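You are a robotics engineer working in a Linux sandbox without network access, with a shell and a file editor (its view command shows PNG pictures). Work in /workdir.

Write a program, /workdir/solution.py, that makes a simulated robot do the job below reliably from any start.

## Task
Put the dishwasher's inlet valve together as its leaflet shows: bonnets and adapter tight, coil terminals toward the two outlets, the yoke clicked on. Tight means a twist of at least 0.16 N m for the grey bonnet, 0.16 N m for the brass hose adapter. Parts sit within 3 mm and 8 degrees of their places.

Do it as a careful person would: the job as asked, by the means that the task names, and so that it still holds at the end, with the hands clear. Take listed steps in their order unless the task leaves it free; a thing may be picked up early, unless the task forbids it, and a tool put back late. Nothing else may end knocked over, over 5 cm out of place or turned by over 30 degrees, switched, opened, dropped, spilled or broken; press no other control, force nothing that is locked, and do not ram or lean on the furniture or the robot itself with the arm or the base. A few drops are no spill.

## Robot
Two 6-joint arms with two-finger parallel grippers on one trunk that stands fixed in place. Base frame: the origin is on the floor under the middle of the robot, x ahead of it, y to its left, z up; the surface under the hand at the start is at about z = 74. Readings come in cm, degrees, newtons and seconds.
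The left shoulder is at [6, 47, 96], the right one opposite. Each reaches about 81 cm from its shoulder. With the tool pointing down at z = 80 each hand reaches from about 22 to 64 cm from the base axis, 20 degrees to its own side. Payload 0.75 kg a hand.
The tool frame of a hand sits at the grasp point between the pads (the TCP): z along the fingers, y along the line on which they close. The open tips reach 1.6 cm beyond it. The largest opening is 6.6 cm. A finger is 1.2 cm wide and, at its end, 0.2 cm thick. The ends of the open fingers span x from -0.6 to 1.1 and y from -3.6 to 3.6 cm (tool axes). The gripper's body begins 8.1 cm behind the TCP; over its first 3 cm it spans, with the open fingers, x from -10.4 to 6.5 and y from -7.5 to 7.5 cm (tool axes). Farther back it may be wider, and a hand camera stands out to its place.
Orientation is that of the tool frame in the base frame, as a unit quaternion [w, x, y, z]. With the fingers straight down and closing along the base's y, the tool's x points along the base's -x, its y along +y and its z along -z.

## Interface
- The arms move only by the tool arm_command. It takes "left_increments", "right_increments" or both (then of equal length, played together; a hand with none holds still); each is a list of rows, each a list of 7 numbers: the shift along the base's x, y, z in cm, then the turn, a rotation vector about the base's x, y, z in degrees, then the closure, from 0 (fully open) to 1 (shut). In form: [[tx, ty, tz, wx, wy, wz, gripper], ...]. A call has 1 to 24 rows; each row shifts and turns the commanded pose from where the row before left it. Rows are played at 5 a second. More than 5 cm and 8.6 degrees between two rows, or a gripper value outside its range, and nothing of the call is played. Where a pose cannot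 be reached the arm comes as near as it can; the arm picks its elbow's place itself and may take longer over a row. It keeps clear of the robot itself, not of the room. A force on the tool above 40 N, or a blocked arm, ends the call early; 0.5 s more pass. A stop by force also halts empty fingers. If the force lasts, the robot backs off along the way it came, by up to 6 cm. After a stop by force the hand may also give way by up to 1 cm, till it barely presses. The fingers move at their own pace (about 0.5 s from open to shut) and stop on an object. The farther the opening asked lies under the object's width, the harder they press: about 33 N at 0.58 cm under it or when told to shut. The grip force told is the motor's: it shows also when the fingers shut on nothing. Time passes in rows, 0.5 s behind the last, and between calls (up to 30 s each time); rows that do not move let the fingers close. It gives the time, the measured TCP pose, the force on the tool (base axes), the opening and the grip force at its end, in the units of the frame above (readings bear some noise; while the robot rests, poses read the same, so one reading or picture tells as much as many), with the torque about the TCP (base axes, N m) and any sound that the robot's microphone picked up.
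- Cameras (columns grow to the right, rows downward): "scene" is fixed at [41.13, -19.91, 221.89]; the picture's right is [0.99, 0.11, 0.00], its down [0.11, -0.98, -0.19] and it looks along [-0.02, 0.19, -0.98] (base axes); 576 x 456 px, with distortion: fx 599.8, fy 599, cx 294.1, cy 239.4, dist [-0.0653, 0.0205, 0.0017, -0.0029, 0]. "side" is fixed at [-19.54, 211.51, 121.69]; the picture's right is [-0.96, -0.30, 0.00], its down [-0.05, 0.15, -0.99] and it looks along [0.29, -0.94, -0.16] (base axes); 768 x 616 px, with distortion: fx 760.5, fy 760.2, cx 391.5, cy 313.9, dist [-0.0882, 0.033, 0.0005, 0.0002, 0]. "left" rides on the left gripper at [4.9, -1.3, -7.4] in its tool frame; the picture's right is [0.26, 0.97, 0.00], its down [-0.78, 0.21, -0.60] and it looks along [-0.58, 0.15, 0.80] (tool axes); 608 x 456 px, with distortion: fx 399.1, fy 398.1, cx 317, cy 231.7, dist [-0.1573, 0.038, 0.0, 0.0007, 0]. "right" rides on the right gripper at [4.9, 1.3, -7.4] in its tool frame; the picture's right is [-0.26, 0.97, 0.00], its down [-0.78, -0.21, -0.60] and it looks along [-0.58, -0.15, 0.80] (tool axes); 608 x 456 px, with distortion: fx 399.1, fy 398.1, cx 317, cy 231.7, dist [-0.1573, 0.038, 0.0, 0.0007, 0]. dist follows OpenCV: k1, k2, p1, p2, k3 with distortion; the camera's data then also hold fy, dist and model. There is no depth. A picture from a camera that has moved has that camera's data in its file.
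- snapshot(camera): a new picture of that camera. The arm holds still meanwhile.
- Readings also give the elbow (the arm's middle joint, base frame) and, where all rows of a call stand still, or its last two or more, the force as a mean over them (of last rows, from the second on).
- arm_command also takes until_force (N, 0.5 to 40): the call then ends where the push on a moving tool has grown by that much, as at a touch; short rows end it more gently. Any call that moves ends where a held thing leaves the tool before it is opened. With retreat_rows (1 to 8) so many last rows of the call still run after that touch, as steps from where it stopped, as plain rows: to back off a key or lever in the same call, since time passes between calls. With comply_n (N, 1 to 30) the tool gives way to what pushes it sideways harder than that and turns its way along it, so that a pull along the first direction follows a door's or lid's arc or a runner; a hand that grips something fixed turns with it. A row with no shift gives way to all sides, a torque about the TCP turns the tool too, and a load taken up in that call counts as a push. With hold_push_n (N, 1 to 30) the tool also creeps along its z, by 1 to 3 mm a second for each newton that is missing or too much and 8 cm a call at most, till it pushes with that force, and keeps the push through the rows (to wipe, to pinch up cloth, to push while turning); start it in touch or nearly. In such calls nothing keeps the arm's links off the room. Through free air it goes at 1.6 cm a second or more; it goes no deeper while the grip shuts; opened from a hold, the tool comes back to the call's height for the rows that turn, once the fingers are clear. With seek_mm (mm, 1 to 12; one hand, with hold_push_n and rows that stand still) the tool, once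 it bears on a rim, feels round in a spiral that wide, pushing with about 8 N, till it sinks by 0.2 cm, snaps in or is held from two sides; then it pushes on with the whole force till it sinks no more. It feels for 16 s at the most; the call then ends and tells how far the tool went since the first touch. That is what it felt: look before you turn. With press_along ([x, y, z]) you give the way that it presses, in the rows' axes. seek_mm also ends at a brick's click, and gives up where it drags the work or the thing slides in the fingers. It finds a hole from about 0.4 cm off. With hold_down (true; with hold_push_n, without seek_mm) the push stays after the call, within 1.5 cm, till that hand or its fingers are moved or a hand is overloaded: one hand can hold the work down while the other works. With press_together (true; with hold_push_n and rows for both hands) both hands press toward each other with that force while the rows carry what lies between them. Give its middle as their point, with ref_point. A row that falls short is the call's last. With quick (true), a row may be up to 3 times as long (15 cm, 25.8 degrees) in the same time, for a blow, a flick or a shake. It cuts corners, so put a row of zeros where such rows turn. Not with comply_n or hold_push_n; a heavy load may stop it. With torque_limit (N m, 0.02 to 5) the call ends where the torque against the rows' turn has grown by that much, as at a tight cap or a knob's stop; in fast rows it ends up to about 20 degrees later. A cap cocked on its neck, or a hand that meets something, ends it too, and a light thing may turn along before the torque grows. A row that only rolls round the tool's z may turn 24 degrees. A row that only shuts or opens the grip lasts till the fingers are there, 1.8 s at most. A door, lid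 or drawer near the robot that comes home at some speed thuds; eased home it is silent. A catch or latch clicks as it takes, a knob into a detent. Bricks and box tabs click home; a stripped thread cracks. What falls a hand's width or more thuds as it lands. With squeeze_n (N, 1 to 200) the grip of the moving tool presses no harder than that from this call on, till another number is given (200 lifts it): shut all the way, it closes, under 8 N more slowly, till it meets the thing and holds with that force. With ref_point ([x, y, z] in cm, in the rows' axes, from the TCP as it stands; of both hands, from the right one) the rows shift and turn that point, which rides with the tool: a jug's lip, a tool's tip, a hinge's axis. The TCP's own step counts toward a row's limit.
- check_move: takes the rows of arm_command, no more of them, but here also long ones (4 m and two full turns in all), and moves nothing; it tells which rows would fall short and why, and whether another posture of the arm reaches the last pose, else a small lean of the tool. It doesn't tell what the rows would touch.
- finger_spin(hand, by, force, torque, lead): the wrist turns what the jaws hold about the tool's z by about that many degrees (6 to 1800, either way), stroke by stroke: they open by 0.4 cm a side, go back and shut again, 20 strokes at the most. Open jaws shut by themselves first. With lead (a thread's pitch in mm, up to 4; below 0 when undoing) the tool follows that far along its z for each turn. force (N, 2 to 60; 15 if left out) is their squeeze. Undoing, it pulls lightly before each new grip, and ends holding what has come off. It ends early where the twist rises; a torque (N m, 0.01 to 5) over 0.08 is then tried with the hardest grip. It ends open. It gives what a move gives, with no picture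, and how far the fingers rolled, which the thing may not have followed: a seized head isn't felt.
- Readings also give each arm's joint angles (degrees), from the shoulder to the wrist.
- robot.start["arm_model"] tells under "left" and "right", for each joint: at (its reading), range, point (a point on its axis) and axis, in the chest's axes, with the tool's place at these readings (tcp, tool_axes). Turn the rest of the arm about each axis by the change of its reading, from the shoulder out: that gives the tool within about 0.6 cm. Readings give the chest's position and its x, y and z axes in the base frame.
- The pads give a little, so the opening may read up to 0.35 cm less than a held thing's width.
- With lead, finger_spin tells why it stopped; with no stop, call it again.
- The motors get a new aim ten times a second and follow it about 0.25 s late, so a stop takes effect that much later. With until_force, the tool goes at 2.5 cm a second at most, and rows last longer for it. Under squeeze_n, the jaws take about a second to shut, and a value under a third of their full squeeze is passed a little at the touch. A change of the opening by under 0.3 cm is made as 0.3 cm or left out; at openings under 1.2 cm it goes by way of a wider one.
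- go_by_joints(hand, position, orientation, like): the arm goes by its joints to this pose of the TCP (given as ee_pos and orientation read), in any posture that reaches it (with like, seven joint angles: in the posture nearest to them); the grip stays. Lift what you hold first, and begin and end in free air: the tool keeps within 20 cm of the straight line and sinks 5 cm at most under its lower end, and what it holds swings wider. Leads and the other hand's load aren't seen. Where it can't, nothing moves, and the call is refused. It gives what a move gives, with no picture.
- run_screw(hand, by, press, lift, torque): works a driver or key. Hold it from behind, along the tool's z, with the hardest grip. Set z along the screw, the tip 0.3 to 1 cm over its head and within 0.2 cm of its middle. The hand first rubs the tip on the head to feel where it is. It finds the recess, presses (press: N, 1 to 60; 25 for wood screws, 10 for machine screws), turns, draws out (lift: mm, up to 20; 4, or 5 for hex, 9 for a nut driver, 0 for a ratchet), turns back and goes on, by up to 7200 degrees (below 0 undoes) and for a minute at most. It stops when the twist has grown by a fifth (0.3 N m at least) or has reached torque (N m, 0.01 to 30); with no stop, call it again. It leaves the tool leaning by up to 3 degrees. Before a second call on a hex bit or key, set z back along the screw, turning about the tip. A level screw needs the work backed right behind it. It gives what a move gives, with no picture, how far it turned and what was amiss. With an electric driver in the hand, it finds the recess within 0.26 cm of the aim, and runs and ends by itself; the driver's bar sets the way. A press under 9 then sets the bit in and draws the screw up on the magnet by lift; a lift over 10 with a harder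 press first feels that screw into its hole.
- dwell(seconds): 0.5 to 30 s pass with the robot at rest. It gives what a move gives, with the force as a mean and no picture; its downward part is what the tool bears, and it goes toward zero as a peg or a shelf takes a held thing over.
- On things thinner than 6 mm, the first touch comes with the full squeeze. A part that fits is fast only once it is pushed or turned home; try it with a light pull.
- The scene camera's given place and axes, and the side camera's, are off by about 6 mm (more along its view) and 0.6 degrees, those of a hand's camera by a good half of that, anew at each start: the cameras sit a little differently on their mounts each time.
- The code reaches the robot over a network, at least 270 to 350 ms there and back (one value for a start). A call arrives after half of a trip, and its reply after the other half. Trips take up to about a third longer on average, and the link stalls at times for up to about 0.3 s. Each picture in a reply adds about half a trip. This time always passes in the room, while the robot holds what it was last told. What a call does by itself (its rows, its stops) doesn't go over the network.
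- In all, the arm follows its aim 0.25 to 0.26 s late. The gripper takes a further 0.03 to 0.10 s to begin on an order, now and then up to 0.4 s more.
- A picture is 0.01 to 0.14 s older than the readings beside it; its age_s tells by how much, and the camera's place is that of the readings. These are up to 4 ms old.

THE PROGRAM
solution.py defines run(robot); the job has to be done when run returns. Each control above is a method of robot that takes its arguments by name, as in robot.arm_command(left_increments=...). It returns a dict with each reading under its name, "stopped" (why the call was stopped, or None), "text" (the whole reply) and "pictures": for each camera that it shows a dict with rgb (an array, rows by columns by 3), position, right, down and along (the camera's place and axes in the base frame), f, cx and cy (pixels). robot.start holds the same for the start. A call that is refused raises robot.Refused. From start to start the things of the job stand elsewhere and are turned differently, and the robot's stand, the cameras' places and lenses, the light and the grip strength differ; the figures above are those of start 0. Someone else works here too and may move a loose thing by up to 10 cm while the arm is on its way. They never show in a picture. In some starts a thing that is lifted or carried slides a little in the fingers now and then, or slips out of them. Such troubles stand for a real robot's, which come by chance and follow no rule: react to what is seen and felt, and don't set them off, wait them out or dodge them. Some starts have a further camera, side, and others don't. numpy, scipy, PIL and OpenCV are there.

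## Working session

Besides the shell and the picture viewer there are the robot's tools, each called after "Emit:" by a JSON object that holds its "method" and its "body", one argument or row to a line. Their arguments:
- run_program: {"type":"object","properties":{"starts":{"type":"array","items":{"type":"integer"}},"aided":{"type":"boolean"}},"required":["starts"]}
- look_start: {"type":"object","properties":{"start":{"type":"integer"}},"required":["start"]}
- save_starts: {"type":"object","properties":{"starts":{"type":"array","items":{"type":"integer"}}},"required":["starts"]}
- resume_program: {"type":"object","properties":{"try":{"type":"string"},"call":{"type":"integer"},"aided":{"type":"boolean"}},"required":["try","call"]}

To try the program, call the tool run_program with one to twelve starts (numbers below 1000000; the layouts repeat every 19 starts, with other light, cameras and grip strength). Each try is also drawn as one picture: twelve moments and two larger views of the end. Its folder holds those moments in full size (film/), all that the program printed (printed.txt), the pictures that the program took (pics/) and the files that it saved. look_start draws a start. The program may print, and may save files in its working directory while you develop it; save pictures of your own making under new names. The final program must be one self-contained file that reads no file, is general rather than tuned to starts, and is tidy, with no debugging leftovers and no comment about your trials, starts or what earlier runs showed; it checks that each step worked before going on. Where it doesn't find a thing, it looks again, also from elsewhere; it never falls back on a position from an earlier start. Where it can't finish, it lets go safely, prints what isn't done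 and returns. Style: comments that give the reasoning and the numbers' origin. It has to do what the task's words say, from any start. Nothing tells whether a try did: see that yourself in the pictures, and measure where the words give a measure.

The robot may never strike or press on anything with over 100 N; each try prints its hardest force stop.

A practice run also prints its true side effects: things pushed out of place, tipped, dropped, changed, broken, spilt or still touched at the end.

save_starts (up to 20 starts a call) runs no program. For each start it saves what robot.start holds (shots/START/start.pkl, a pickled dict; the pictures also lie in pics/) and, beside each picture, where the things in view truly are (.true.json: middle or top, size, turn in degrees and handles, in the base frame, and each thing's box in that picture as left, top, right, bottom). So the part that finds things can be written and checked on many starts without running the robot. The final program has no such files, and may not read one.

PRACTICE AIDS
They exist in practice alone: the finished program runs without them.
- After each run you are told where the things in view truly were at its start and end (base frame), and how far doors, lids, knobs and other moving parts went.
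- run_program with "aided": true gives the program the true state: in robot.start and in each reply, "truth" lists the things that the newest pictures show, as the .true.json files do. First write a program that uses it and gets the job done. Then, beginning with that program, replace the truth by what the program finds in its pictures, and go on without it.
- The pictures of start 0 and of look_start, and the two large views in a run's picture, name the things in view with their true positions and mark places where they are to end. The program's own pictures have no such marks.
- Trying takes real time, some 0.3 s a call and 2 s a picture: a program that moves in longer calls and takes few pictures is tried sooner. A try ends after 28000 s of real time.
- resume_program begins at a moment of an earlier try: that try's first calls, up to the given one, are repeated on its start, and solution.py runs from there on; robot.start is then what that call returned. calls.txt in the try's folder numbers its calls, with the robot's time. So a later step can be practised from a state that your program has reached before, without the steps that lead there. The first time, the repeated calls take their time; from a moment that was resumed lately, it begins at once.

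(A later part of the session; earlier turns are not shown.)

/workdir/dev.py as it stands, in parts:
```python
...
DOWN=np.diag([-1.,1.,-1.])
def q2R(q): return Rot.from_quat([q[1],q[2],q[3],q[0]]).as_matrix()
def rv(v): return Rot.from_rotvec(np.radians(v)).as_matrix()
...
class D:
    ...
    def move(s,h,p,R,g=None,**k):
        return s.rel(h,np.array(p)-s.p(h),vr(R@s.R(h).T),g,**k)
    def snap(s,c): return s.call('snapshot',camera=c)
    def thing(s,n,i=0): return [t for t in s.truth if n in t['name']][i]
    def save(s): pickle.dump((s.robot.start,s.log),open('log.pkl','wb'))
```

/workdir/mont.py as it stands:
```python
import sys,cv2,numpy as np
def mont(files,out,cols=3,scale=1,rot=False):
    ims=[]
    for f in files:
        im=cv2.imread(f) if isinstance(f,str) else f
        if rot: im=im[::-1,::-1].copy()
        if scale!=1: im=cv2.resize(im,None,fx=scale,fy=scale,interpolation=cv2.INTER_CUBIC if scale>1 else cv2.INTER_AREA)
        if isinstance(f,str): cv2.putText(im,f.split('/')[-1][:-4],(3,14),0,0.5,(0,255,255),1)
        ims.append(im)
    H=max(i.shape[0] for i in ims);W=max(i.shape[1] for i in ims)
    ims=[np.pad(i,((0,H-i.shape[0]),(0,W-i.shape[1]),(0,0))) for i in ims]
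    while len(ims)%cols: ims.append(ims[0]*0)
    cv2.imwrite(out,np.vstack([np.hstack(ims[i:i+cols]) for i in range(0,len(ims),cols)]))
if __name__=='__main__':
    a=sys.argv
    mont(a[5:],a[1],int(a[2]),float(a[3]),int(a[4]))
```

```bash
cd /workdir; head -42 runs/003_start0/printed.txt | cut -c1-110; ls runs/003_start0; p=runs/003_start0/pics; python3 mont.py v/a.png 3 1 0 $(ls $p/*left.png | tail -n +2 | head -9)
```

```text
/workdir/runs/003_start0
 5.0 [37.92 12.4  87.68] [0.57 0.34 0.11] F [-3.0, 3.9, 0.5] T [0.1, 0.02, -0.07] w 6.6 0.0 None {}
zero 6.0 [37.98 12.33 87.68] [0.34 0.23 0.11] F [-1.4, 2.0, 0.7] T [0.14, 0.03, -0.07] w 6.6 0.3 None {}
zero 7.0 [37.98 12.32 87.68] [0.34 0.23 0.11] F [-1.8, 2.4, 1.3] T [0.08, 0.03, -0.05] w 6.6 0.1 None {}
zero 8.0 [37.98 12.31 87.68] [0.34 0.23 0.11] F [-0.9, 1.4, 0.5] T [0.14, 0.0, -0.08] w 6.6 0.1 None {}
0 0.1 9.0 [37.98 12.3  87.68] [0.34 0.23 0.11] F [-2.9, 3.0, -0.5] T [0.03, -0.04, -0.04] w 6.6 0.1 None {}
0 0.1 10.1 [37.99 12.29 87.69] [0.34 0.23 0.11] F [-5.9, 5.1, 0.0] T [-0.06, -0.08, 0.02] w 6.6 0.0 None {}
0 0.1 11.1 [38.   12.29 87.61] [0.34 0.23 0.11] F [-5.8, 6.0, -0.1] T [0.02, -0.03, 0.02] w 6.6 0.1 None {}
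0 0.1 12.2 [38.01 12.27 87.62] [0.34 0.23 0.11] F [-4.6, 4.6, 0.1] T [0.06, -0.08, 0.05] w 6.6 0.1 None {}
0 0.1 13.3 [38.05 12.24 87.64] [0.34 0.11 0.  ] F [-6.4, 5.1, 0.5] T [-0.02, -0.07, 0.03] w 6.6 0.1 None {}
0 0.1 14.3 [38.21 12.15 87.69] [0.34 0.11 0.  ] F [-6.3, 6.1, -0.5] T [-0.07, -0.07, 0.02] w 6.6 0.1 None {}
0 -0.1 15.3 [38.22 12.14 87.7 ] [0.34 0.11 0.  ] F [-3.5, 3.3, 1.6] T [0.09, -0.01, 0.03] w 6.6 0.0 None {}
0 -0.1 16.4 [38.26 12.12 87.69] [0.23 0.   0.  ] F [0.4, -0.7, 1.6] T [0.08, 0.04, 0.01] w 6.6 0.0 None {}
0 -0.1 17.4 [38.26 12.11 87.69] [0.23 0.   0.  ] F [1.1, -1.1, 0.7] T [0.01, 0.03, -0.01] w 6.6 0.1 None {}
0 -0.1 18.4 [38.27 12.12 87.67] [0.23 0.   0.  ] F [2.2, -2.1, 1.5] T [0.09, 0.06, -0.08] w 6.6 0.1 None {}
0 -0.1 19.5 [38.19 12.18 87.52] [0.34 0.11 0.  ] F [3.6, -4.0, 1.2] T [0.1, 0.04, -0.09] w 6.6 0.1 None {}
0 -0.1 20.5 [38.16 12.21 87.49] [0.34 0.11 0.  ] F [4.2, -3.4, 0.5] T [0.08, 0.03, -0.08] w 6.6 0.1 None {}
0 -0.1 21.5 [38.07 12.3  87.31] [0.34 0.23 0.11] F [4.6, -4.9, 0.5] T [0.08, 0.05, -0.05] w 6.6 0.1 None {}
0 -0.1 22.6 [37.98 12.33 87.29] [0.46 0.34 0.11] F [5.3, -5.0, -0.3] T [0.06, 0.02, -0.11] w 6.6 0.1 None {}
0 -0.1 23.7 [37.89 12.33 87.19] [0.57 0.34 0.23] F [6.4, -4.5, -0.6] T [0.1, 0.04, -0.09] w 6.6 0.0 None {}
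0 -0.1 24.7 [37.74 12.3  87.08] [0.57 0.46 0.11] F [5.3, -5.5, -0.9] T [0.14, 0.07, -0.1] w 6.6 0.2 None {}
0 0.4 25.7 [37.7  12.34 87.09] [0.69 0.46 0.11] F [-2.9, 3.1, -1.9] T [-0.02, -0.05, -0.02] w 6.6 0.2 None {}
1 0.1 26.8 [37.71 12.33 87.11] [0.69 0.46 0.11] F [0.7, -1.5, -1.8] T [0.05, 0.01, 0.02] w 6.6 0.0 None {}
1 0.1 27.8 [37.71 12.33 87.12] [0.69 0.46 0.11] F [0.2, -1.9, -0.8] T [0.03, -0.05, 0.04] w 6.6 0.0 None {}
1 0.1 28.9 [37.74 12.31 87.13] [0.57 0.46 0.  ] F [2.8, -4.0, -1.3] T [0.1, 0.03, 0.06] w 6.6 0.1 None {}
1 0.1 29.9 [37.76 12.31 87.13] [0.57 0.46 0.  ] F [5.4, -5.9, -0.2] T [0.08, 0.03, 0.05] w 6.6 0.1 None {}
1 0.1 30.9 [37.72 12.44 87.03] [0.69 0.46 0.  ] F [5.3, -7.2, -1.6] T [0.08, 0.04, 0.07] w 6.6 0.0 None {}
1 0.1 32.0 [37.76 12.52 87.01] [0.8  0.46 0.  ] F [5.2, -7.2, -2.3] T [0.13, 0.04, 0.05] w 6.6 0.1 None {}
1 -0.1 33.1 [37.75 12.54 86.98] [0.69 0.46 0.11] F [5.0, -8.1, -0.7] T [0.08, 0.01, 0.02] w 6.6 0.1 None {}
1 -0.1 34.1 [37.75 12.55 86.99] [0.69 0.46 0.11] F [2.0, -3.9, -1.3] T [-0.01, -0.02, 0.04] w 6.6 0.0 None {}
1 -0.1 35.2 [37.75 12.55 87.  ] [0.69 0.46 0.11] F [1.4, -0.7, -2.0] T [-0.02, -0.09, 0.03] w 6.6 0.1 None {}
1 -0.1 36.2 [37.72 12.6  87.03] [0.8  0.57 0.11] F [-2.4, 1.5, -1.7] T [-0.08, -0.04, -0.01] w 6.6 0.1 None {}
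1 -0.1 37.3 [37.72 12.6  87.06] [0.8  0.57 0.11] F [-2.9, 2.8, -1.6] T [-0.08, -0.06, -0.04] w 6.6 0.1 None {}
1 -0.1 38.3 [37.78 12.53 87.14] [0.69 0.46 0.11] F [-3.1, 2.7, -1.6] T [-0.07, -0.04, -0.07] w 6.6 0.0 None {}
1 -0.1 39.4 [37.87 12.42 87.34] [0.57 0.34 0.11] F [-3.4, 4.5, -2.4] T [-0.05, -0.13, -0.12] w 6.6 0.0 None {}
1 -0.1 40.4 [37.88 12.32 87.44] [0.46 0.34 0.23] F [-4.6, 5.2, -1.3] T [-0.08, -0.04, -0.08] w 6.6 0.0 None {}
1 -0.1 41.5 [37.91 12.23 87.54] [0.46 0.23 0.23] F [-4.6, 6.5, -0.8] T [-0.09, -0.09, -0.1] w 6.6 0.0 None {}
1 -0.1 42.5 [37.98 12.07 87.67] [0.34 0.23 0.11] F [-5.2, 7.5, -0.5] T [-0.03, -0.06, -0.1] w 6.6 0.1 None {}
1 0.4 43.6 [37.99 12.06 87.58] [0.23 0.   0.11] F [2.8, -3.8, 1.4] T [0.06, 0.06, 0.02] w 6.6 0.0 None {}
2 0.1 44.6 [37.97 12.07 87.56] [0.23 0.11 0.11] F [2.3, -3.1, 0.2] T [-0.05, -0.05, -0.01] w 6.6 0.0 None {}
2 0.1 45.7 [37.94 12.11 87.55] [0.34 0.11 0.11] F [2.2, -0.8, -0.1] T [-0.07, -0.08, 0.05] w 6.6 0.0 None {}
2 0.1 46.7 [37.88 12.18 87.56] [0.46 0.34 0.11] F [1.7, -2.3, -0.3] T [-0.04, -0.06, -0.01] w 6.6 0.0 None {}
calls.txt
film
film.png
log.pkl
pics
printed.txt
solution.py
```

View /workdir/v/a.png

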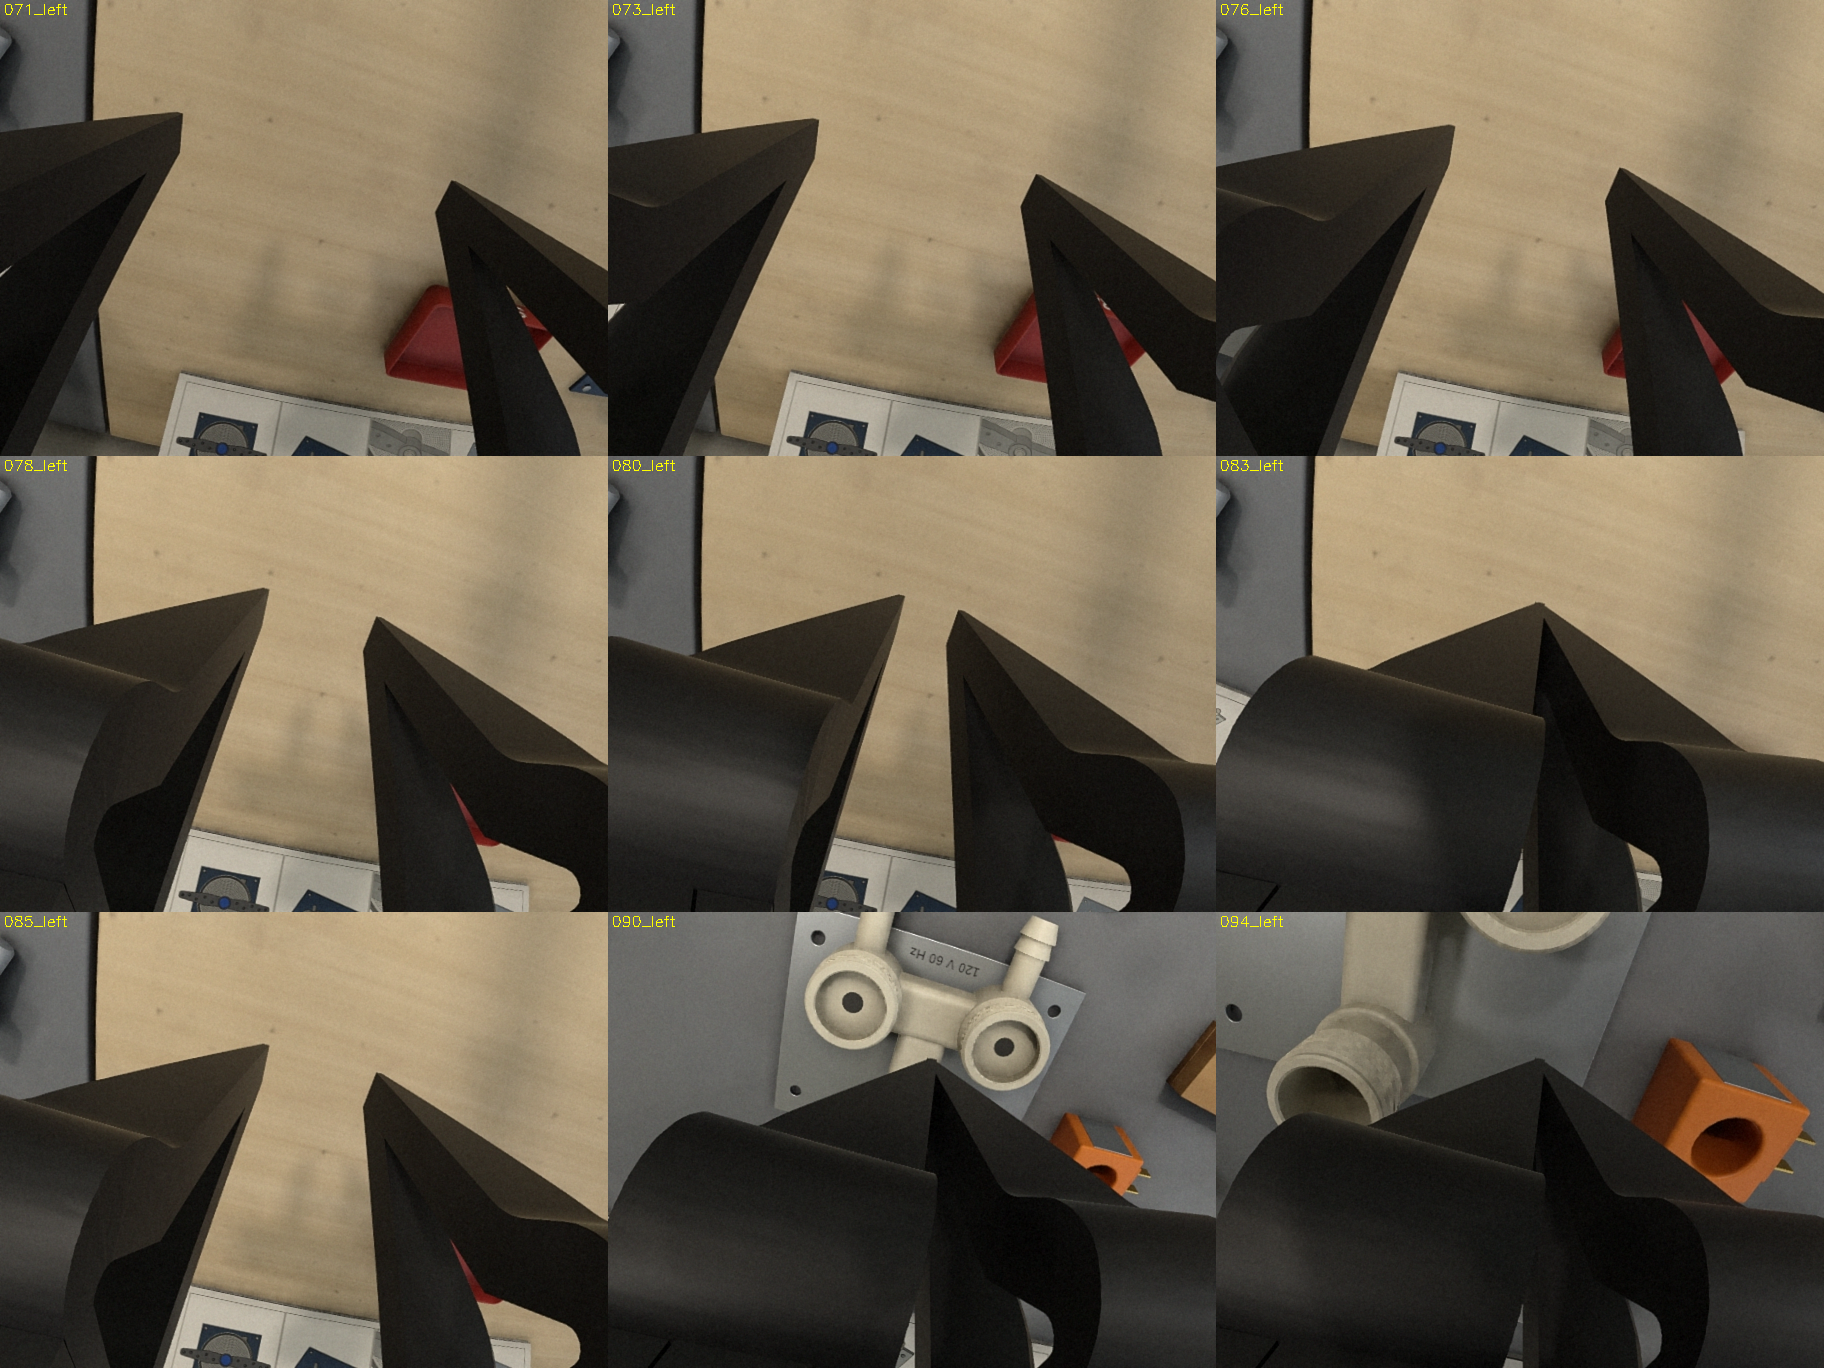

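```bash
cd /workdir; df -h . | tail -1
cat > solution.py <<'E'
import sys; sys.path.insert(0,'/workdir')
from dev import *
def run(robot):
    d=D(robot)
    T=[t for t in d.truth if 'size' in t]
    def tour(h,c,top,views):
        S=np.array([6,47 if h=='left' else -47])
        hd=np.degrees(np.arctan2(*(np.array(c[:2])-S)[::-1]))
        for pitch,dist,dy in views:
            R=rv([0,0,hd+dy])@rv([0,-pitch,0])@DOWN
            p=np.array([c[0],c[1],top])-R[:,2]*dist
            if np.linalg.norm(p-d.p(h))>6:
                d.move(h,[*d.p(h)[:2],86],d.R(h)); d.move(h,[*p[:2],86],R)
            d.move(h,p,R); d.snap(h)
    try:
        d.move('right',[35,-30,100],DOWN)
        V=[(-25,2.5,0),(0,2.2,0),(25,2,0),(48,3,0)]
        for n,i in (('plunger',0),('diaphragm',0),('orange',0),('restrictor',0),('bonnet',1),('adapter',0),('block',0),('strainer',0)):
            t=d.thing(n if n!='plunger' else 'steel',i); print(n,len(d.log))
            tour('left',t['centre'],min(t['foot_top_z'][1],78),V if n!='strainer' else V[2:]+[(15,2,0)])
        c=d.thing('body')['centre']
        tour('left',c,78,[(-25,5,0),(0,4,0),(25,4,0),(50,5,0),(50,5,45),(30,5,90),(30,5,-70),(-15,5,120),(-15,9,-90)])
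        d.move('left',[35,35,100],DOWN)
        for n,i in (('yoke',0),('blue',0),('steel',1)):
            t=d.thing(n,i); print(n,len(d.log))
            tour('right',t['centre'],t['foot_top_z'][1],V+[(35,3,-70)])
    finally: d.save()
E
```

```text
/dev/vda        252G  1.5G   80G   2% /
```

Emit:
{"method": "run_program", "body": {
  "starts": [0],
  "aided": true
}}

```text
start 0: the program ran to its end; ended at 193 s after 157 calls; force stops 0; side effects: none; picture: runs/004_start0/film.png
truly, at the start (base frame, cm): inlet valve body middle [40.6, 12.3, 76.5], turned -89.0 degrees; red diaphragm middle [31.3, 17.3, 74.8], turned 175.0 degrees; steel plunger middle [28.5, 31.7, 76.0], turned 86.0 degrees; blue coil middle [35.7, -5.3, 75.5], turned -98.0 degrees; red diaphragm middle [24.3, 15.8, 74.8], turned 96.0 degrees; steel plunger middle [29.3, -5.3, 76.0], turned 122.0 degrees; orange coil middle [44.0, 23.2, 75.5], turned -178.0 degrees; green flow restrictor middle [50.4, 14.1, 74.6], turned -44.0 degrees; yellow strainer middle [53.4, 3.7, 75.0], turned 19.0 degrees; grey bonnet middle [55.0, 20.3, 75.7], turned -84.0 degrees; grey bonnet middle [50.5, 29.5, 75.7], turned 150.0 degrees; black yoke middle [44.6, -14.8, 75.0], turned -29.0 degrees; brass hose adapter middle [28.1, 4.6, 75.9], turned 35.0 degrees; plunger block middle [37.5, 28.8, 74.8], turned -95.0 degrees; brown starter box inner wall middle [36.1, -26.8, 74.1], turned to 0.0 degrees (shut 90.0, open 0.0); brown starter box wall top middle [36.1, -29.3, 74.1], turned to -0.0 degrees (shut 90.0, open 0.0)
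truly, at the end (base frame, cm): inlet valve body middle [37.9, 13.9, 76.5], turned -83.0 degrees; red diaphragm middle [31.1, 17.5, 74.8], turned 173.0 degrees; steel plunger middle [28.5, 31.7, 76.0], turned 86.0 degrees; blue coil middle [35.7, -5.3, 75.5], turned -98.0 degrees; red diaphragm middle [24.3, 15.8, 74.8], turned 96.0 degrees; steel plunger middle [29.3, -5.3, 76.0], turned 122.0 degrees; orange coil middle [44.0, 23.3, 75.5], turned -180.0 degrees; green flow restrictor middle [50.4, 14.1, 74.6], turned -44.0 degrees; yellow strainer middle [53.4, 3.7, 75.0], turned 19.0 degrees; grey bonnet middle [55.0, 20.3, 75.7], turned -84.0 degrees; grey bonnet middle [50.5, 29.5, 75.7], turned 150.0 degrees; black yoke middle [43.5, -15.3, 75.0], turned -28.0 degrees; brass hose adapter middle [28.1, 4.6, 75.9], turned 35.0 degrees; brown starter box inner wall middle [36.1, -26.8, 74.1], turned to 0.0 degrees (shut 90.0, open 0.0); brown starter box wall top middle [36.1, -29.3, 74.1], turned to -0.0 degrees (shut 90.0, open 0.0); plunger block middle [37.5, 28.8, 74.8], turned -95.0 degrees
truly, parts that move: brown starter box inner wall turns from 90 (shut) to 0 (open) degrees: 0 at the start, 0 to 0 on the way, 0 at the end; brown starter box wall top turns from 90 (shut) to 0 (open) degrees: -0 at the start, -0 to -0 on the way, -0 at the end; brown starter box front wall turns from 90 (shut) to 0 (open) degrees: -0 at the start, -0 to -0 on the way, -0 at the end; brown starter box left front ear turns from 90 (shut) to 0 (open) degrees: -0 at the start, -0 to -0 on the way, -0 at the end
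plunger 1
diaphragm 11
orange 23
restrictor 39
bonnet 51
adapter 61
block 75
strainer 89
yoke 123
blue 135
steel 147
```

```bash
cd /workdir; cat > /tmp/a.py <<'E'
import sys; sys.path.insert(0,'/workdir')
import pickle,numpy as np,cv2
from mont import mont
st,log=pickle.load(open('runs/004_start0/log.pkl','rb'))
P=[list(r['pictures'].values())[0]['rgb'][:,:,::-1] for n,k,r,s in log if n=='snapshot']
print(len(P))
def crop(i):
    im=cv2.resize(P[i][0:270,170:440][::-1,::-1],None,fx=1.6,fy=1.6,interpolation=cv2.INTER_CUBIC); cv2.putText(im,str(i),(3,18),0,0.7,(0,255,255),2); return im
mont([crop(i) for i in range(0,16)],'v/a.png',4)
mont([crop(i) for i in [16,17,18,19,20,21,22,23,28,29,30,43,44,47,48,49]],'v/b.png',4)
E
python3 /tmp/a.py
```

```text
55
```

View /workdir/v/a.png

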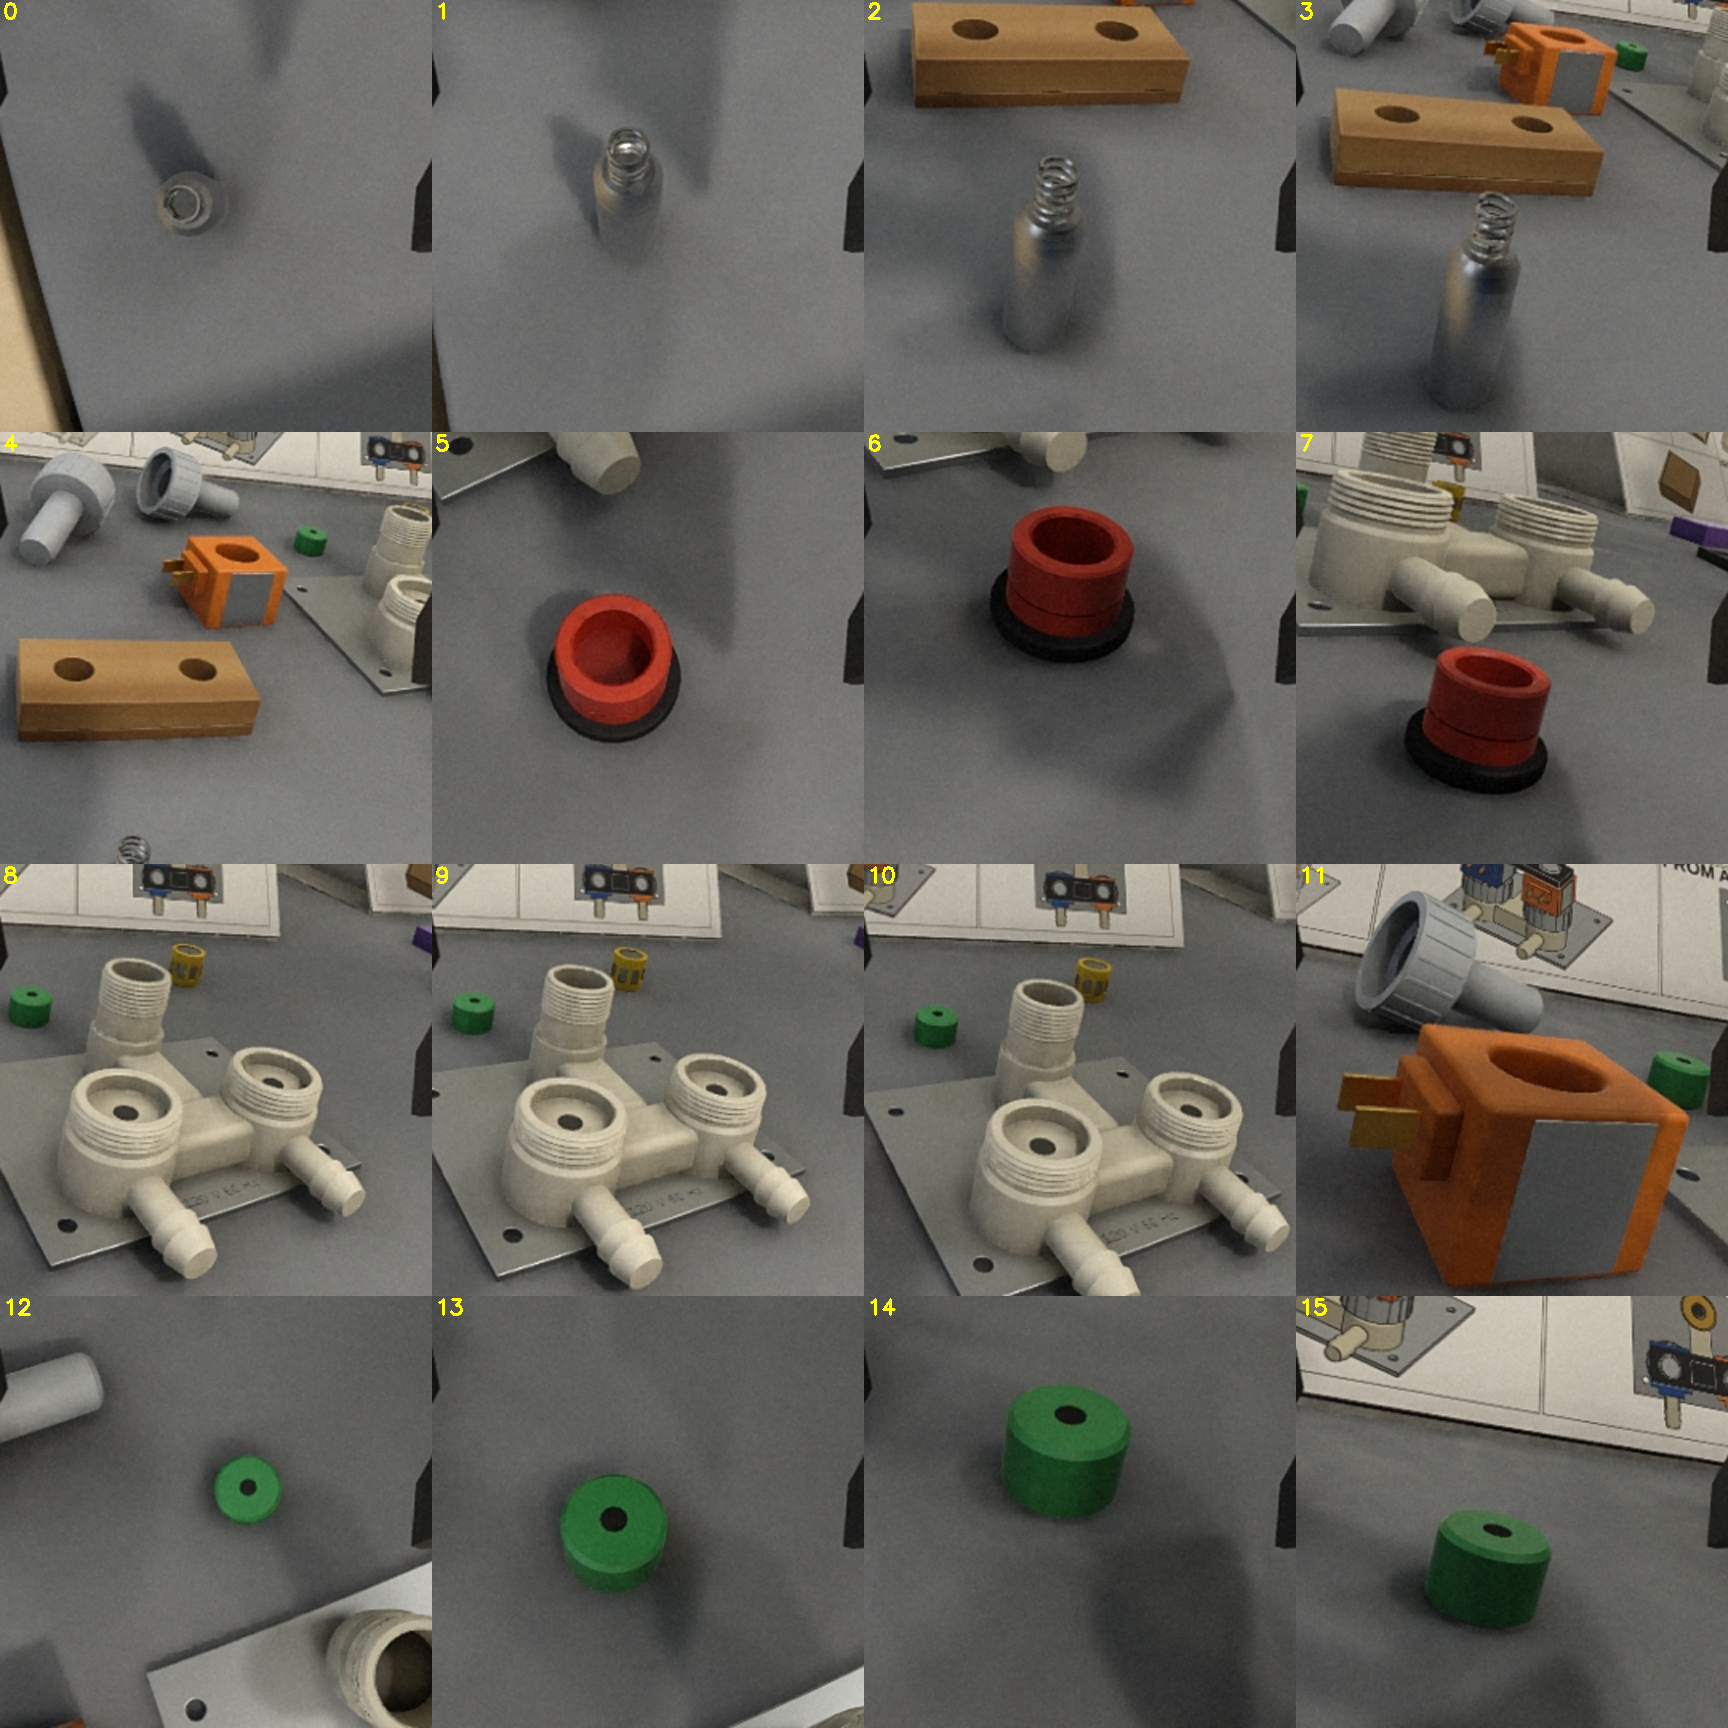

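View /workdir/v/b.png

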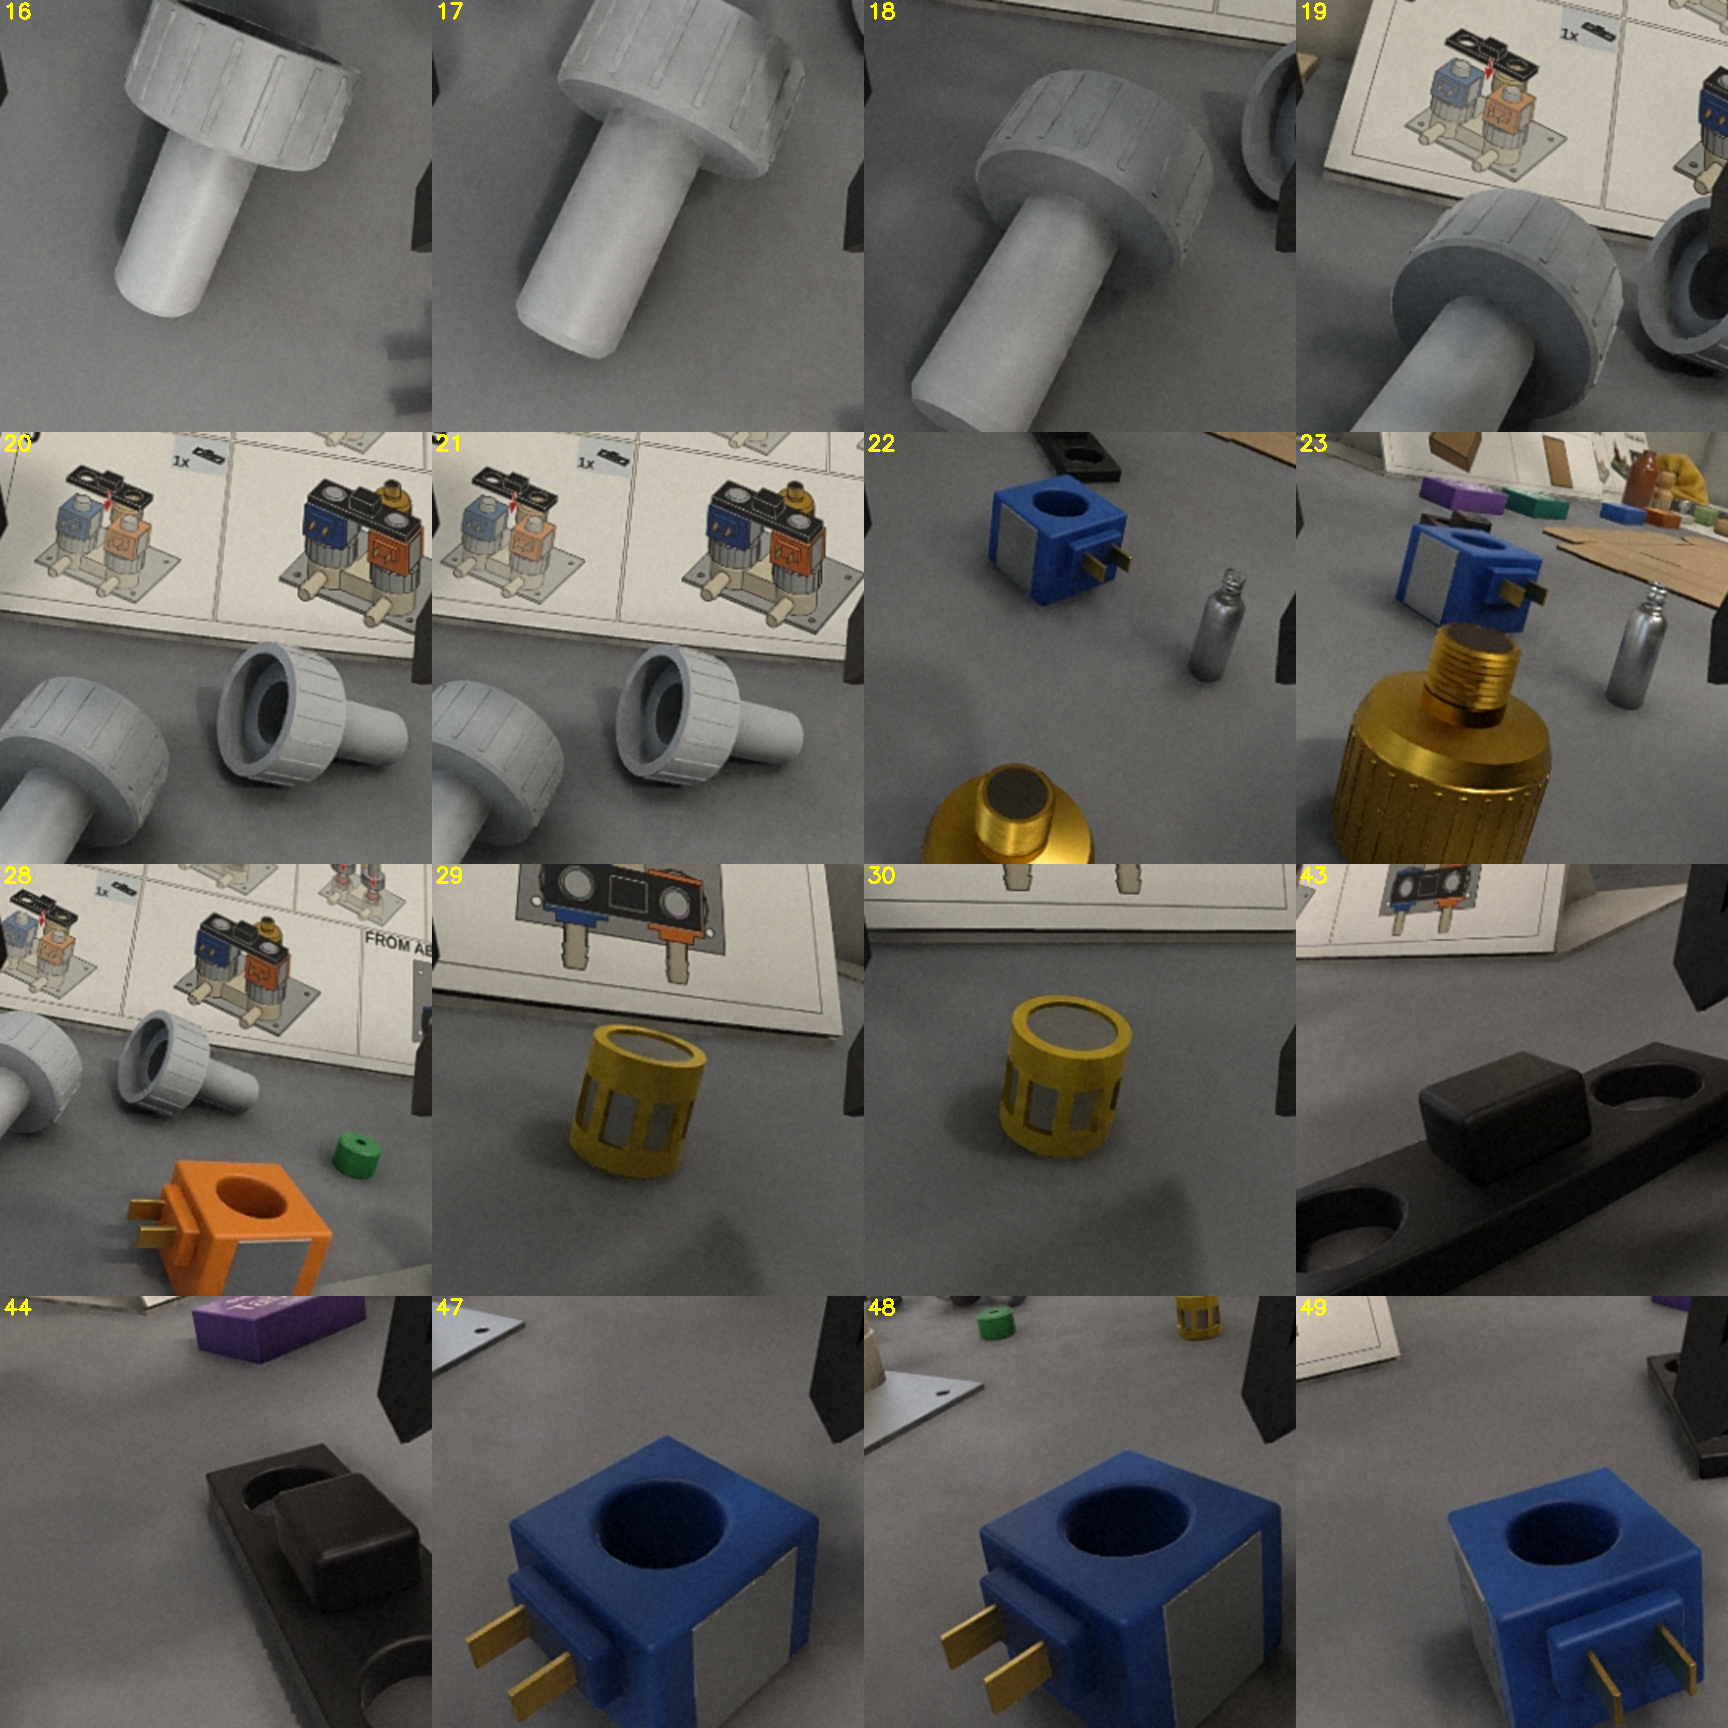

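```bash
cd /workdir; cat > /tmp/a.py <<'E'
import sys; sys.path.insert(0,'/workdir')
from dev import *
st,log=pickle.load(open('runs/004_start0/log.pkl','rb'))
prev=st
for i,(n,k,r,s) in enumerate(log[:60]):
    if n!='arm_command': continue
    h=list(k)[0].split('_')[0]; rows=np.array(k[h+'_increments'])
    want=np.array(prev[h+'_ee_pos'])+rows[:,:3].sum(0)
    err=np.array(r[h+'_ee_pos'])-want
    if np.linalg.norm(err)>1 or r['stopped']: print(i,want,err,r['stopped'],r[h+'_joint angles'],[l for l in r['text'].split('\n') if not l.startswith(('left','right','chest','t:'))])
    prev=r
E
python3 /tmp/a.py
```

```text
12 [31.99 16.5  86.  ] [-4.85 16.03 -0.31] None [34.4, -17.5, 0.0, 162.7, -2.6, -1.7, 2.7] []
13 [31.99 16.5  77.87] [-4.8  15.76  7.7 ] None [34.8, -16.7, 0.0, 162.0, -1.0, -0.9, 0.9] []
24 [44.9  22.64 86.  ] [-13.48  -3.09  -0.84] None [46.3, 3.9, 0.0, 141.0, -32.6, -3.0, 32.1] []
25 [44.9  22.64 79.27] [-13.37  -3.14   5.98] None [46.3, 3.9, 0.0, 140.8, -33.0, -2.9, 32.6] []
28 [44.  23.2 86. ] [-12.34  -3.59  -0.6 ] None [46.3, 3.5, 0.0, 140.5, -37.7, -1.6, 37.3] []
29 [44.  23.2 79.2] [-12.28  -3.58   6.27] None [46.3, 3.5, 0.0, 140.3, -37.8, -1.3, 37.5] []
32 [43.28 23.65 86.  ] [-11.35  -3.91  -0.43] None [46.1, 3.3, 0.0, 140.2, -39.9, -1.0, 39.5] []
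33 [43.28 23.65 78.81] [-10.3   -3.71   6.63] None [44.8, 4.5, 0.0, 139.0, -42.0, -0.8, 41.6] []
40 [51.25 13.47 86.  ] [-0.75  1.5   0.28] None [35.9, 66.7, 0.0, 17.1, -0.3, 110.5, 0.4] []
41 [51.25 13.47 77.57] [-0.88  1.51  8.02] None [35.9, 67.9, 0.0, 16.2, -0.1, 110.9, 0.4] []
45 [50.4 14.1 77.5] [ 0.26 -0.22  1.73] None [36.6, 51.0, 0.0, 60.7, 0.0, 66.4, -0.4] []
51 [48.93 15.21 86.  ] [-0.47  0.33 -1.26] None [36.7, 25.1, 0.0, 113.0, 3.0, -5.4, -3.0] []
52 [51.48 29.11 86.  ] [-0.22 -0.62  0.9 ] None [22.1, 52.2, 0.0, 46.6, 0.4, 105.2, -0.3] []
```

```bash
cd /workdir
cat > kin.py <<'E'
import numpy as np
from scipy.spatial.transform import Rotation as Rot
def Rz(a): c,s=np.cos(np.radians(a)),np.sin(np.radians(a)); return np.array([[c,-s,0],[s,c,0],[0,0,1.]])
def Ry(a): c,s=np.cos(np.radians(a)),np.sin(np.radians(a)); return np.array([[c,0,s],[0,1,0],[-s,0,c]])
UP,OFF,FORE,HAND=30.585,11.227,30.0,19.97
SH={'left':np.array([6,47,96.]),'right':np.array([6,-47,96.])}
def fk(h,q):
    R=Rz(q[0]); e=SH[h]+R@Ry(q[1]+OFF)[:,2]*UP
    R=R@Ry(q[1]+q[2]); w=e+R[:,2]*FORE
    R=R@Rz(q[3])@Ry(q[4])@Rz(q[5])
    return w+R[:,2]*HAND,R
def ik(h,p,R):
    w=p-R[:,2]*HAND-SH[h]; r=np.hypot(w[0],w[1]); d=np.linalg.norm(w)
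    q0=np.degrees(np.arctan2(w[1],w[0]))
    a=np.degrees(np.arccos(np.clip((UP**2+d*d-FORE**2)/(2*UP*d),-1,1))); b=np.degrees(np.arccos(np.clip((FORE**2+d*d-UP**2)/(2*FORE*d),-1,1)))
    e=np.degrees(np.arctan2(r,w[2])); q1=e-a-OFF; q2=e+b-q1
    M=(Rz(q0)@Ry(q1+q2)).T@R
    return np.array([q0,q1,q2,np.degrees(np.arctan2(M[1,2],M[0,2])),np.degrees(np.arccos(M[2,2])),np.degrees(np.arctan2(M[2,1],-M[2,0]))])
def jread(h,r):
    q=np.array(r[h+'_joint angles'])[[0,1,3,4,5,6]]
    return q*[-1,1,1,-1,1,-1] if h=='left' else q
E
cat > /tmp/a.py <<'E'
import sys; sys.path.insert(0,'/workdir')
from dev import *; from kin import *
st,log=pickle.load(open('runs/003_start0/log.pkl','rb'))
h='left'
pc=np.array(st[h+'_ee_pos']);Rc=q2R(st[h+'_orientation']); qp=ik(h,pc,Rc)
for i,(n,k,r,s) in enumerate(log):
    if n!='arm_command' or h+'_increments' not in k: continue
    rows=np.array(k[h+'_increments'])
    for x in rows: pc=pc+x[:3]; Rc=rv(x[3:6])@Rc
    qc=ik(h,pc,Rc); q=ik(h,np.array(r[h+'_ee_pos']),q2R(r[h+'_orientation']))
    if i%2==0 or i>54 or i<5: print(i,'dq',q-qp,'lag',qc-jread(h,r),'chk',np.abs(q-jread(h,r)).max().round(2)); qp=q
E
python3 /tmp/a.py
```

```text
1 dq [-19.83  34.81 -28.37   0.22  -6.91 -20.14] lag [-0.12 -0.05 -0.66 -0.28 -0.09  0.05] chk 0.1
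2 dq [ 0.03  0.01 -0.02 -0.08 -0.24  0.06] lag [-0.12 -0.05 -0.56 -0.28  0.21  0.05] chk 0.06
3 dq [-0.01  0.01 -0.02 -0.    0.01 -0.01] lag [-0.12 -0.05 -0.56 -0.28  0.21  0.05] chk 0.05
4 dq [-0.01  0.01 -0.02 -0.    0.01 -0.01] lag [-0.12 -0.05 -0.56 -0.28  0.21  0.05] chk 0.05
6 dq [-0.01  0.03 -0.07 -0.    0.04 -0.01] lag [ 0.06  0.19 -0.98 -0.27  0.38  0.22] chk 0.05
8 dq [ 0.    0.1  -0.03  0.   -0.07  0.  ] lag [ 0.23  0.24 -1.21 -0.27  0.56  0.4 ] chk 0.11
10 dq [ 0.04  0.3  -0.66  0.09  0.28  0.12] lag [ 0.31  0.29 -1.14 -0.27  0.44  0.38] chk 0.08
12 dq [ 0.02 -0.    0.    0.01 -0.16  0.01] lag [ 0.13  0.04 -0.71 -0.27  0.46  0.2 ] chk 0.07
14 dq [ 0.01  0.03 -0.01  0.   -0.02  0.01] lag [-0.04 -0.31 -0.28 -0.27  0.38  0.02] chk 0.07
16 dq [-0.02 -0.01  0.4  -0.01 -0.22 -0.02] lag [-0.22 -0.45 -0.26 -0.28  0.41 -0.15] chk 0.08
18 dq [-0.02 -0.07  0.54 -0.1  -0.23 -0.1 ] lag [-0.3  -0.7  -0.24 -0.28  0.33 -0.13] chk 0.1
20 dq [-0.24  0.02  0.41 -0.01 -0.27 -0.23] lag [-0.28 -0.94 -0.33 -0.28  0.46 -0.11] chk 0.06
22 dq [-0.03 -0.05  0.02  0.08  0.11 -0.07] lag [ 0.16 -0.59 -0.83 -0.28  0.51  0.33] chk 0.15
24 dq [ 0.04 -0.01 -0.03 -0.08 -0.05  0.19] lag [ 0.33 -0.75 -0.38 -0.28  0.43  0.39] chk 0.1
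26 dq [ 0.06 -0.06  0.32  0.09 -0.17  0.02] lag [ 0.39 -1.02 -0.23 -0.28  0.34  0.46] chk 0.17
28 dq [ 0.11 -0.05  0.2   0.   -0.14 -0.01] lag [ 0.29 -1.02 -0.43 -0.28  0.54  0.36] chk 0.17
30 dq [ 0.01 -0.03  0.01  0.    0.02  0.01] lag [ 0.13 -0.65 -0.88 -0.28  0.73  0.19] chk 0.16
32 dq [ 0.02 -0.05 -0.04 -0.01  0.25  0.02] lag [-0.04 -0.39 -1.33 -0.28  0.61  0.03] chk 0.14
34 dq [-0.02 -0.01 -0.58  0.01  0.26 -0.02] lag [-0.2  -0.12 -1.19 -0.27  0.5  -0.03] chk 0.18
36 dq [-0.12  0.04 -0.49  0.01  0.29 -0.24] lag [-0.26  0.15 -1.15 -0.27  0.6  -0.1 ] chk 0.2
38 dq [-0.07  0.09 -0.24  0.02 -0.18  0.03] lag [ 0.08 -0.35 -0.26 -0.28  0.41  0.25] chk 0.07
40 dq [-0.   -0.    0.07 -0.01  0.1   0.  ] lag [ 0.08 -0.5  -0.52 -0.27  0.62  0.25] chk 0.07
42 dq [ 0.03 -0.04  0.03 -0.1   0.25  0.07] lag [ 0.08 -0.65 -0.68 -0.27  0.62  0.25] chk 0.12
44 dq [ 0.01 -0.03  0.01 -0.02  0.34  0.01] lag [ 0.08 -0.79 -0.85 -0.27  0.63  0.24] chk 0.1
46 dq [ 0.    0.04 -0.1   0.    0.07  0.  ] lag [ 0.08 -0.55 -0.68 -0.27  0.42  0.25] chk 0.09
48 dq [-0.05 -0.12  0.18  0.11 -0.46 -0.09] lag [ 0.08 -0.4  -0.52 -0.27  0.32  0.25] chk 0.18
50 dq [ 0.02  0.1  -0.17 -0.08 -0.17  0.05] lag [ 0.08 -0.25 -0.36 -0.28  0.41  0.25] chk 0.05
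52 dq [-0.   -0.01  0.2   0.02 -0.52 -0.01] lag [ 0.08 -0.1  -0.41 -0.28  0.5   0.25] chk 0.07
54 dq [-0.   -0.03  0.11  0.01 -0.24 -0.01] lag [ 0.08  0.05 -0.25 -0.28  0.4   0.25] chk 0.11
55 dq [ 0.03  0.04 -0.05 -0.02  0.5   0.04] lag [ 0.08 -0.25 -0.66 -0.28  0.71  0.25] chk 0.09
56 dq [ 51.74 -16.88  20.75  -0.81  -3.6   51.98] lag [ 0.15  0.33 -0.83  0.32 -0.08  0.34] chk 0.06
57 dq [ 0.01  0.09 -0.2   0.    0.11  0.01] lag [ 0.15  0.23 -0.63  0.32 -0.18  0.24] chk 0.1
59 dq [-0.01  0.09 -0.12 -0.01 -0.09  0.46] lag [ 0.15  0.23 -0.53  0.32 -0.08 -0.06] chk 0.05
61 dq [ 0.    0.02  0.02 -0.   -0.04  0.  ] lag [ 0.15  0.13 -0.43  0.32 -0.18 -0.16] chk 0.13
63 dq [ 0.03  0.05 -0.08 -0.01 -0.09  0.03] lag [ 0.15  0.13 -0.43  0.32  0.02 -0.16] chk 0.05
65 dq [ 0.   -0.03  0.02  0.01  0.12 -0.  ] lag [ 0.15  0.13 -0.43  0.32 -0.08 -0.16] chk 0.04
67 dq [ 0.02  0.09 -0.08 -0.27 -0.1   0.15] lag [ 0.15  0.13 -0.43  0.62  0.02 -0.36] chk 0.08
69 dq [ 0.01 -0.01 -0.01  0.01  0.13  0.01] lag [ 0.15  0.13 -0.43  0.62 -0.18 -0.36] chk 0.07
71 dq [-0.03 -0.02  0.03  0.08 -0.47  0.05] lag [ 0.15  0.13 -0.43  0.52  0.32 -0.36] chk 0.05
72 dq [-50.8   16.22 -20.17   1.32   4.91 -51.94] lag [-0.1   0.3  -1.23 -0.15  0.44 -0.12] chk 0.05
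73 dq [-0.27  3.43  0.98  0.09 -6.18 -0.46] lag [-0.21  0.36 -0.52 -0.66  0.47  0.37] chk 0.11
75 dq [ 8.18  1.56 -0.88 -0.62  0.69  8.81] lag [ 0.11  0.56 -1.76 -0.38  1.17  0.61] chk 0.12
76 dq [ 0.14  5.68 -0.04 -0.16 -6.03  0.58] lag [ 0.37  0.4  -1.07 -0.19  0.55  0.38] chk 0.12
78 dq [ -4.34   7.13 -13.26   0.29   6.34  -4.73] lag [-0.45  0.33 -1.62 -0.36  0.93 -0.11] chk 0.15
80 dq [-0.06 -6.11 -1.91 -0.02  9.55  0.3 ] lag [ 0.45 -1.53 -1.16 -0.33  0.82  0.42] chk 0.09
```

```bash
cd /workdir; cat > /tmp/a.py <<'E'
import sys; sys.path.insert(0,'/workdir')
import pickle,numpy as np,cv2
from mont import mont
st,log=pickle.load(open('runs/004_start0/log.pkl','rb'))
P=[list(r['pictures'].values())[0]['rgb'][:,:,::-1] for n,k,r,s in log if n=='snapshot']
def crop(i):
    im=cv2.resize(P[i][0:320,110:520][::-1,::-1],None,fx=1.4,fy=1.4,interpolation=cv2.INTER_CUBIC); cv2.putText(im,str(i),(3,18),0,0.7,(0,255,255),2); return im
mont([crop(i) for i in list(range(31,40))+[40,41,42]],'v/a.png',3)
E
python3 /tmp/a.py
```

```text
(no output)
```

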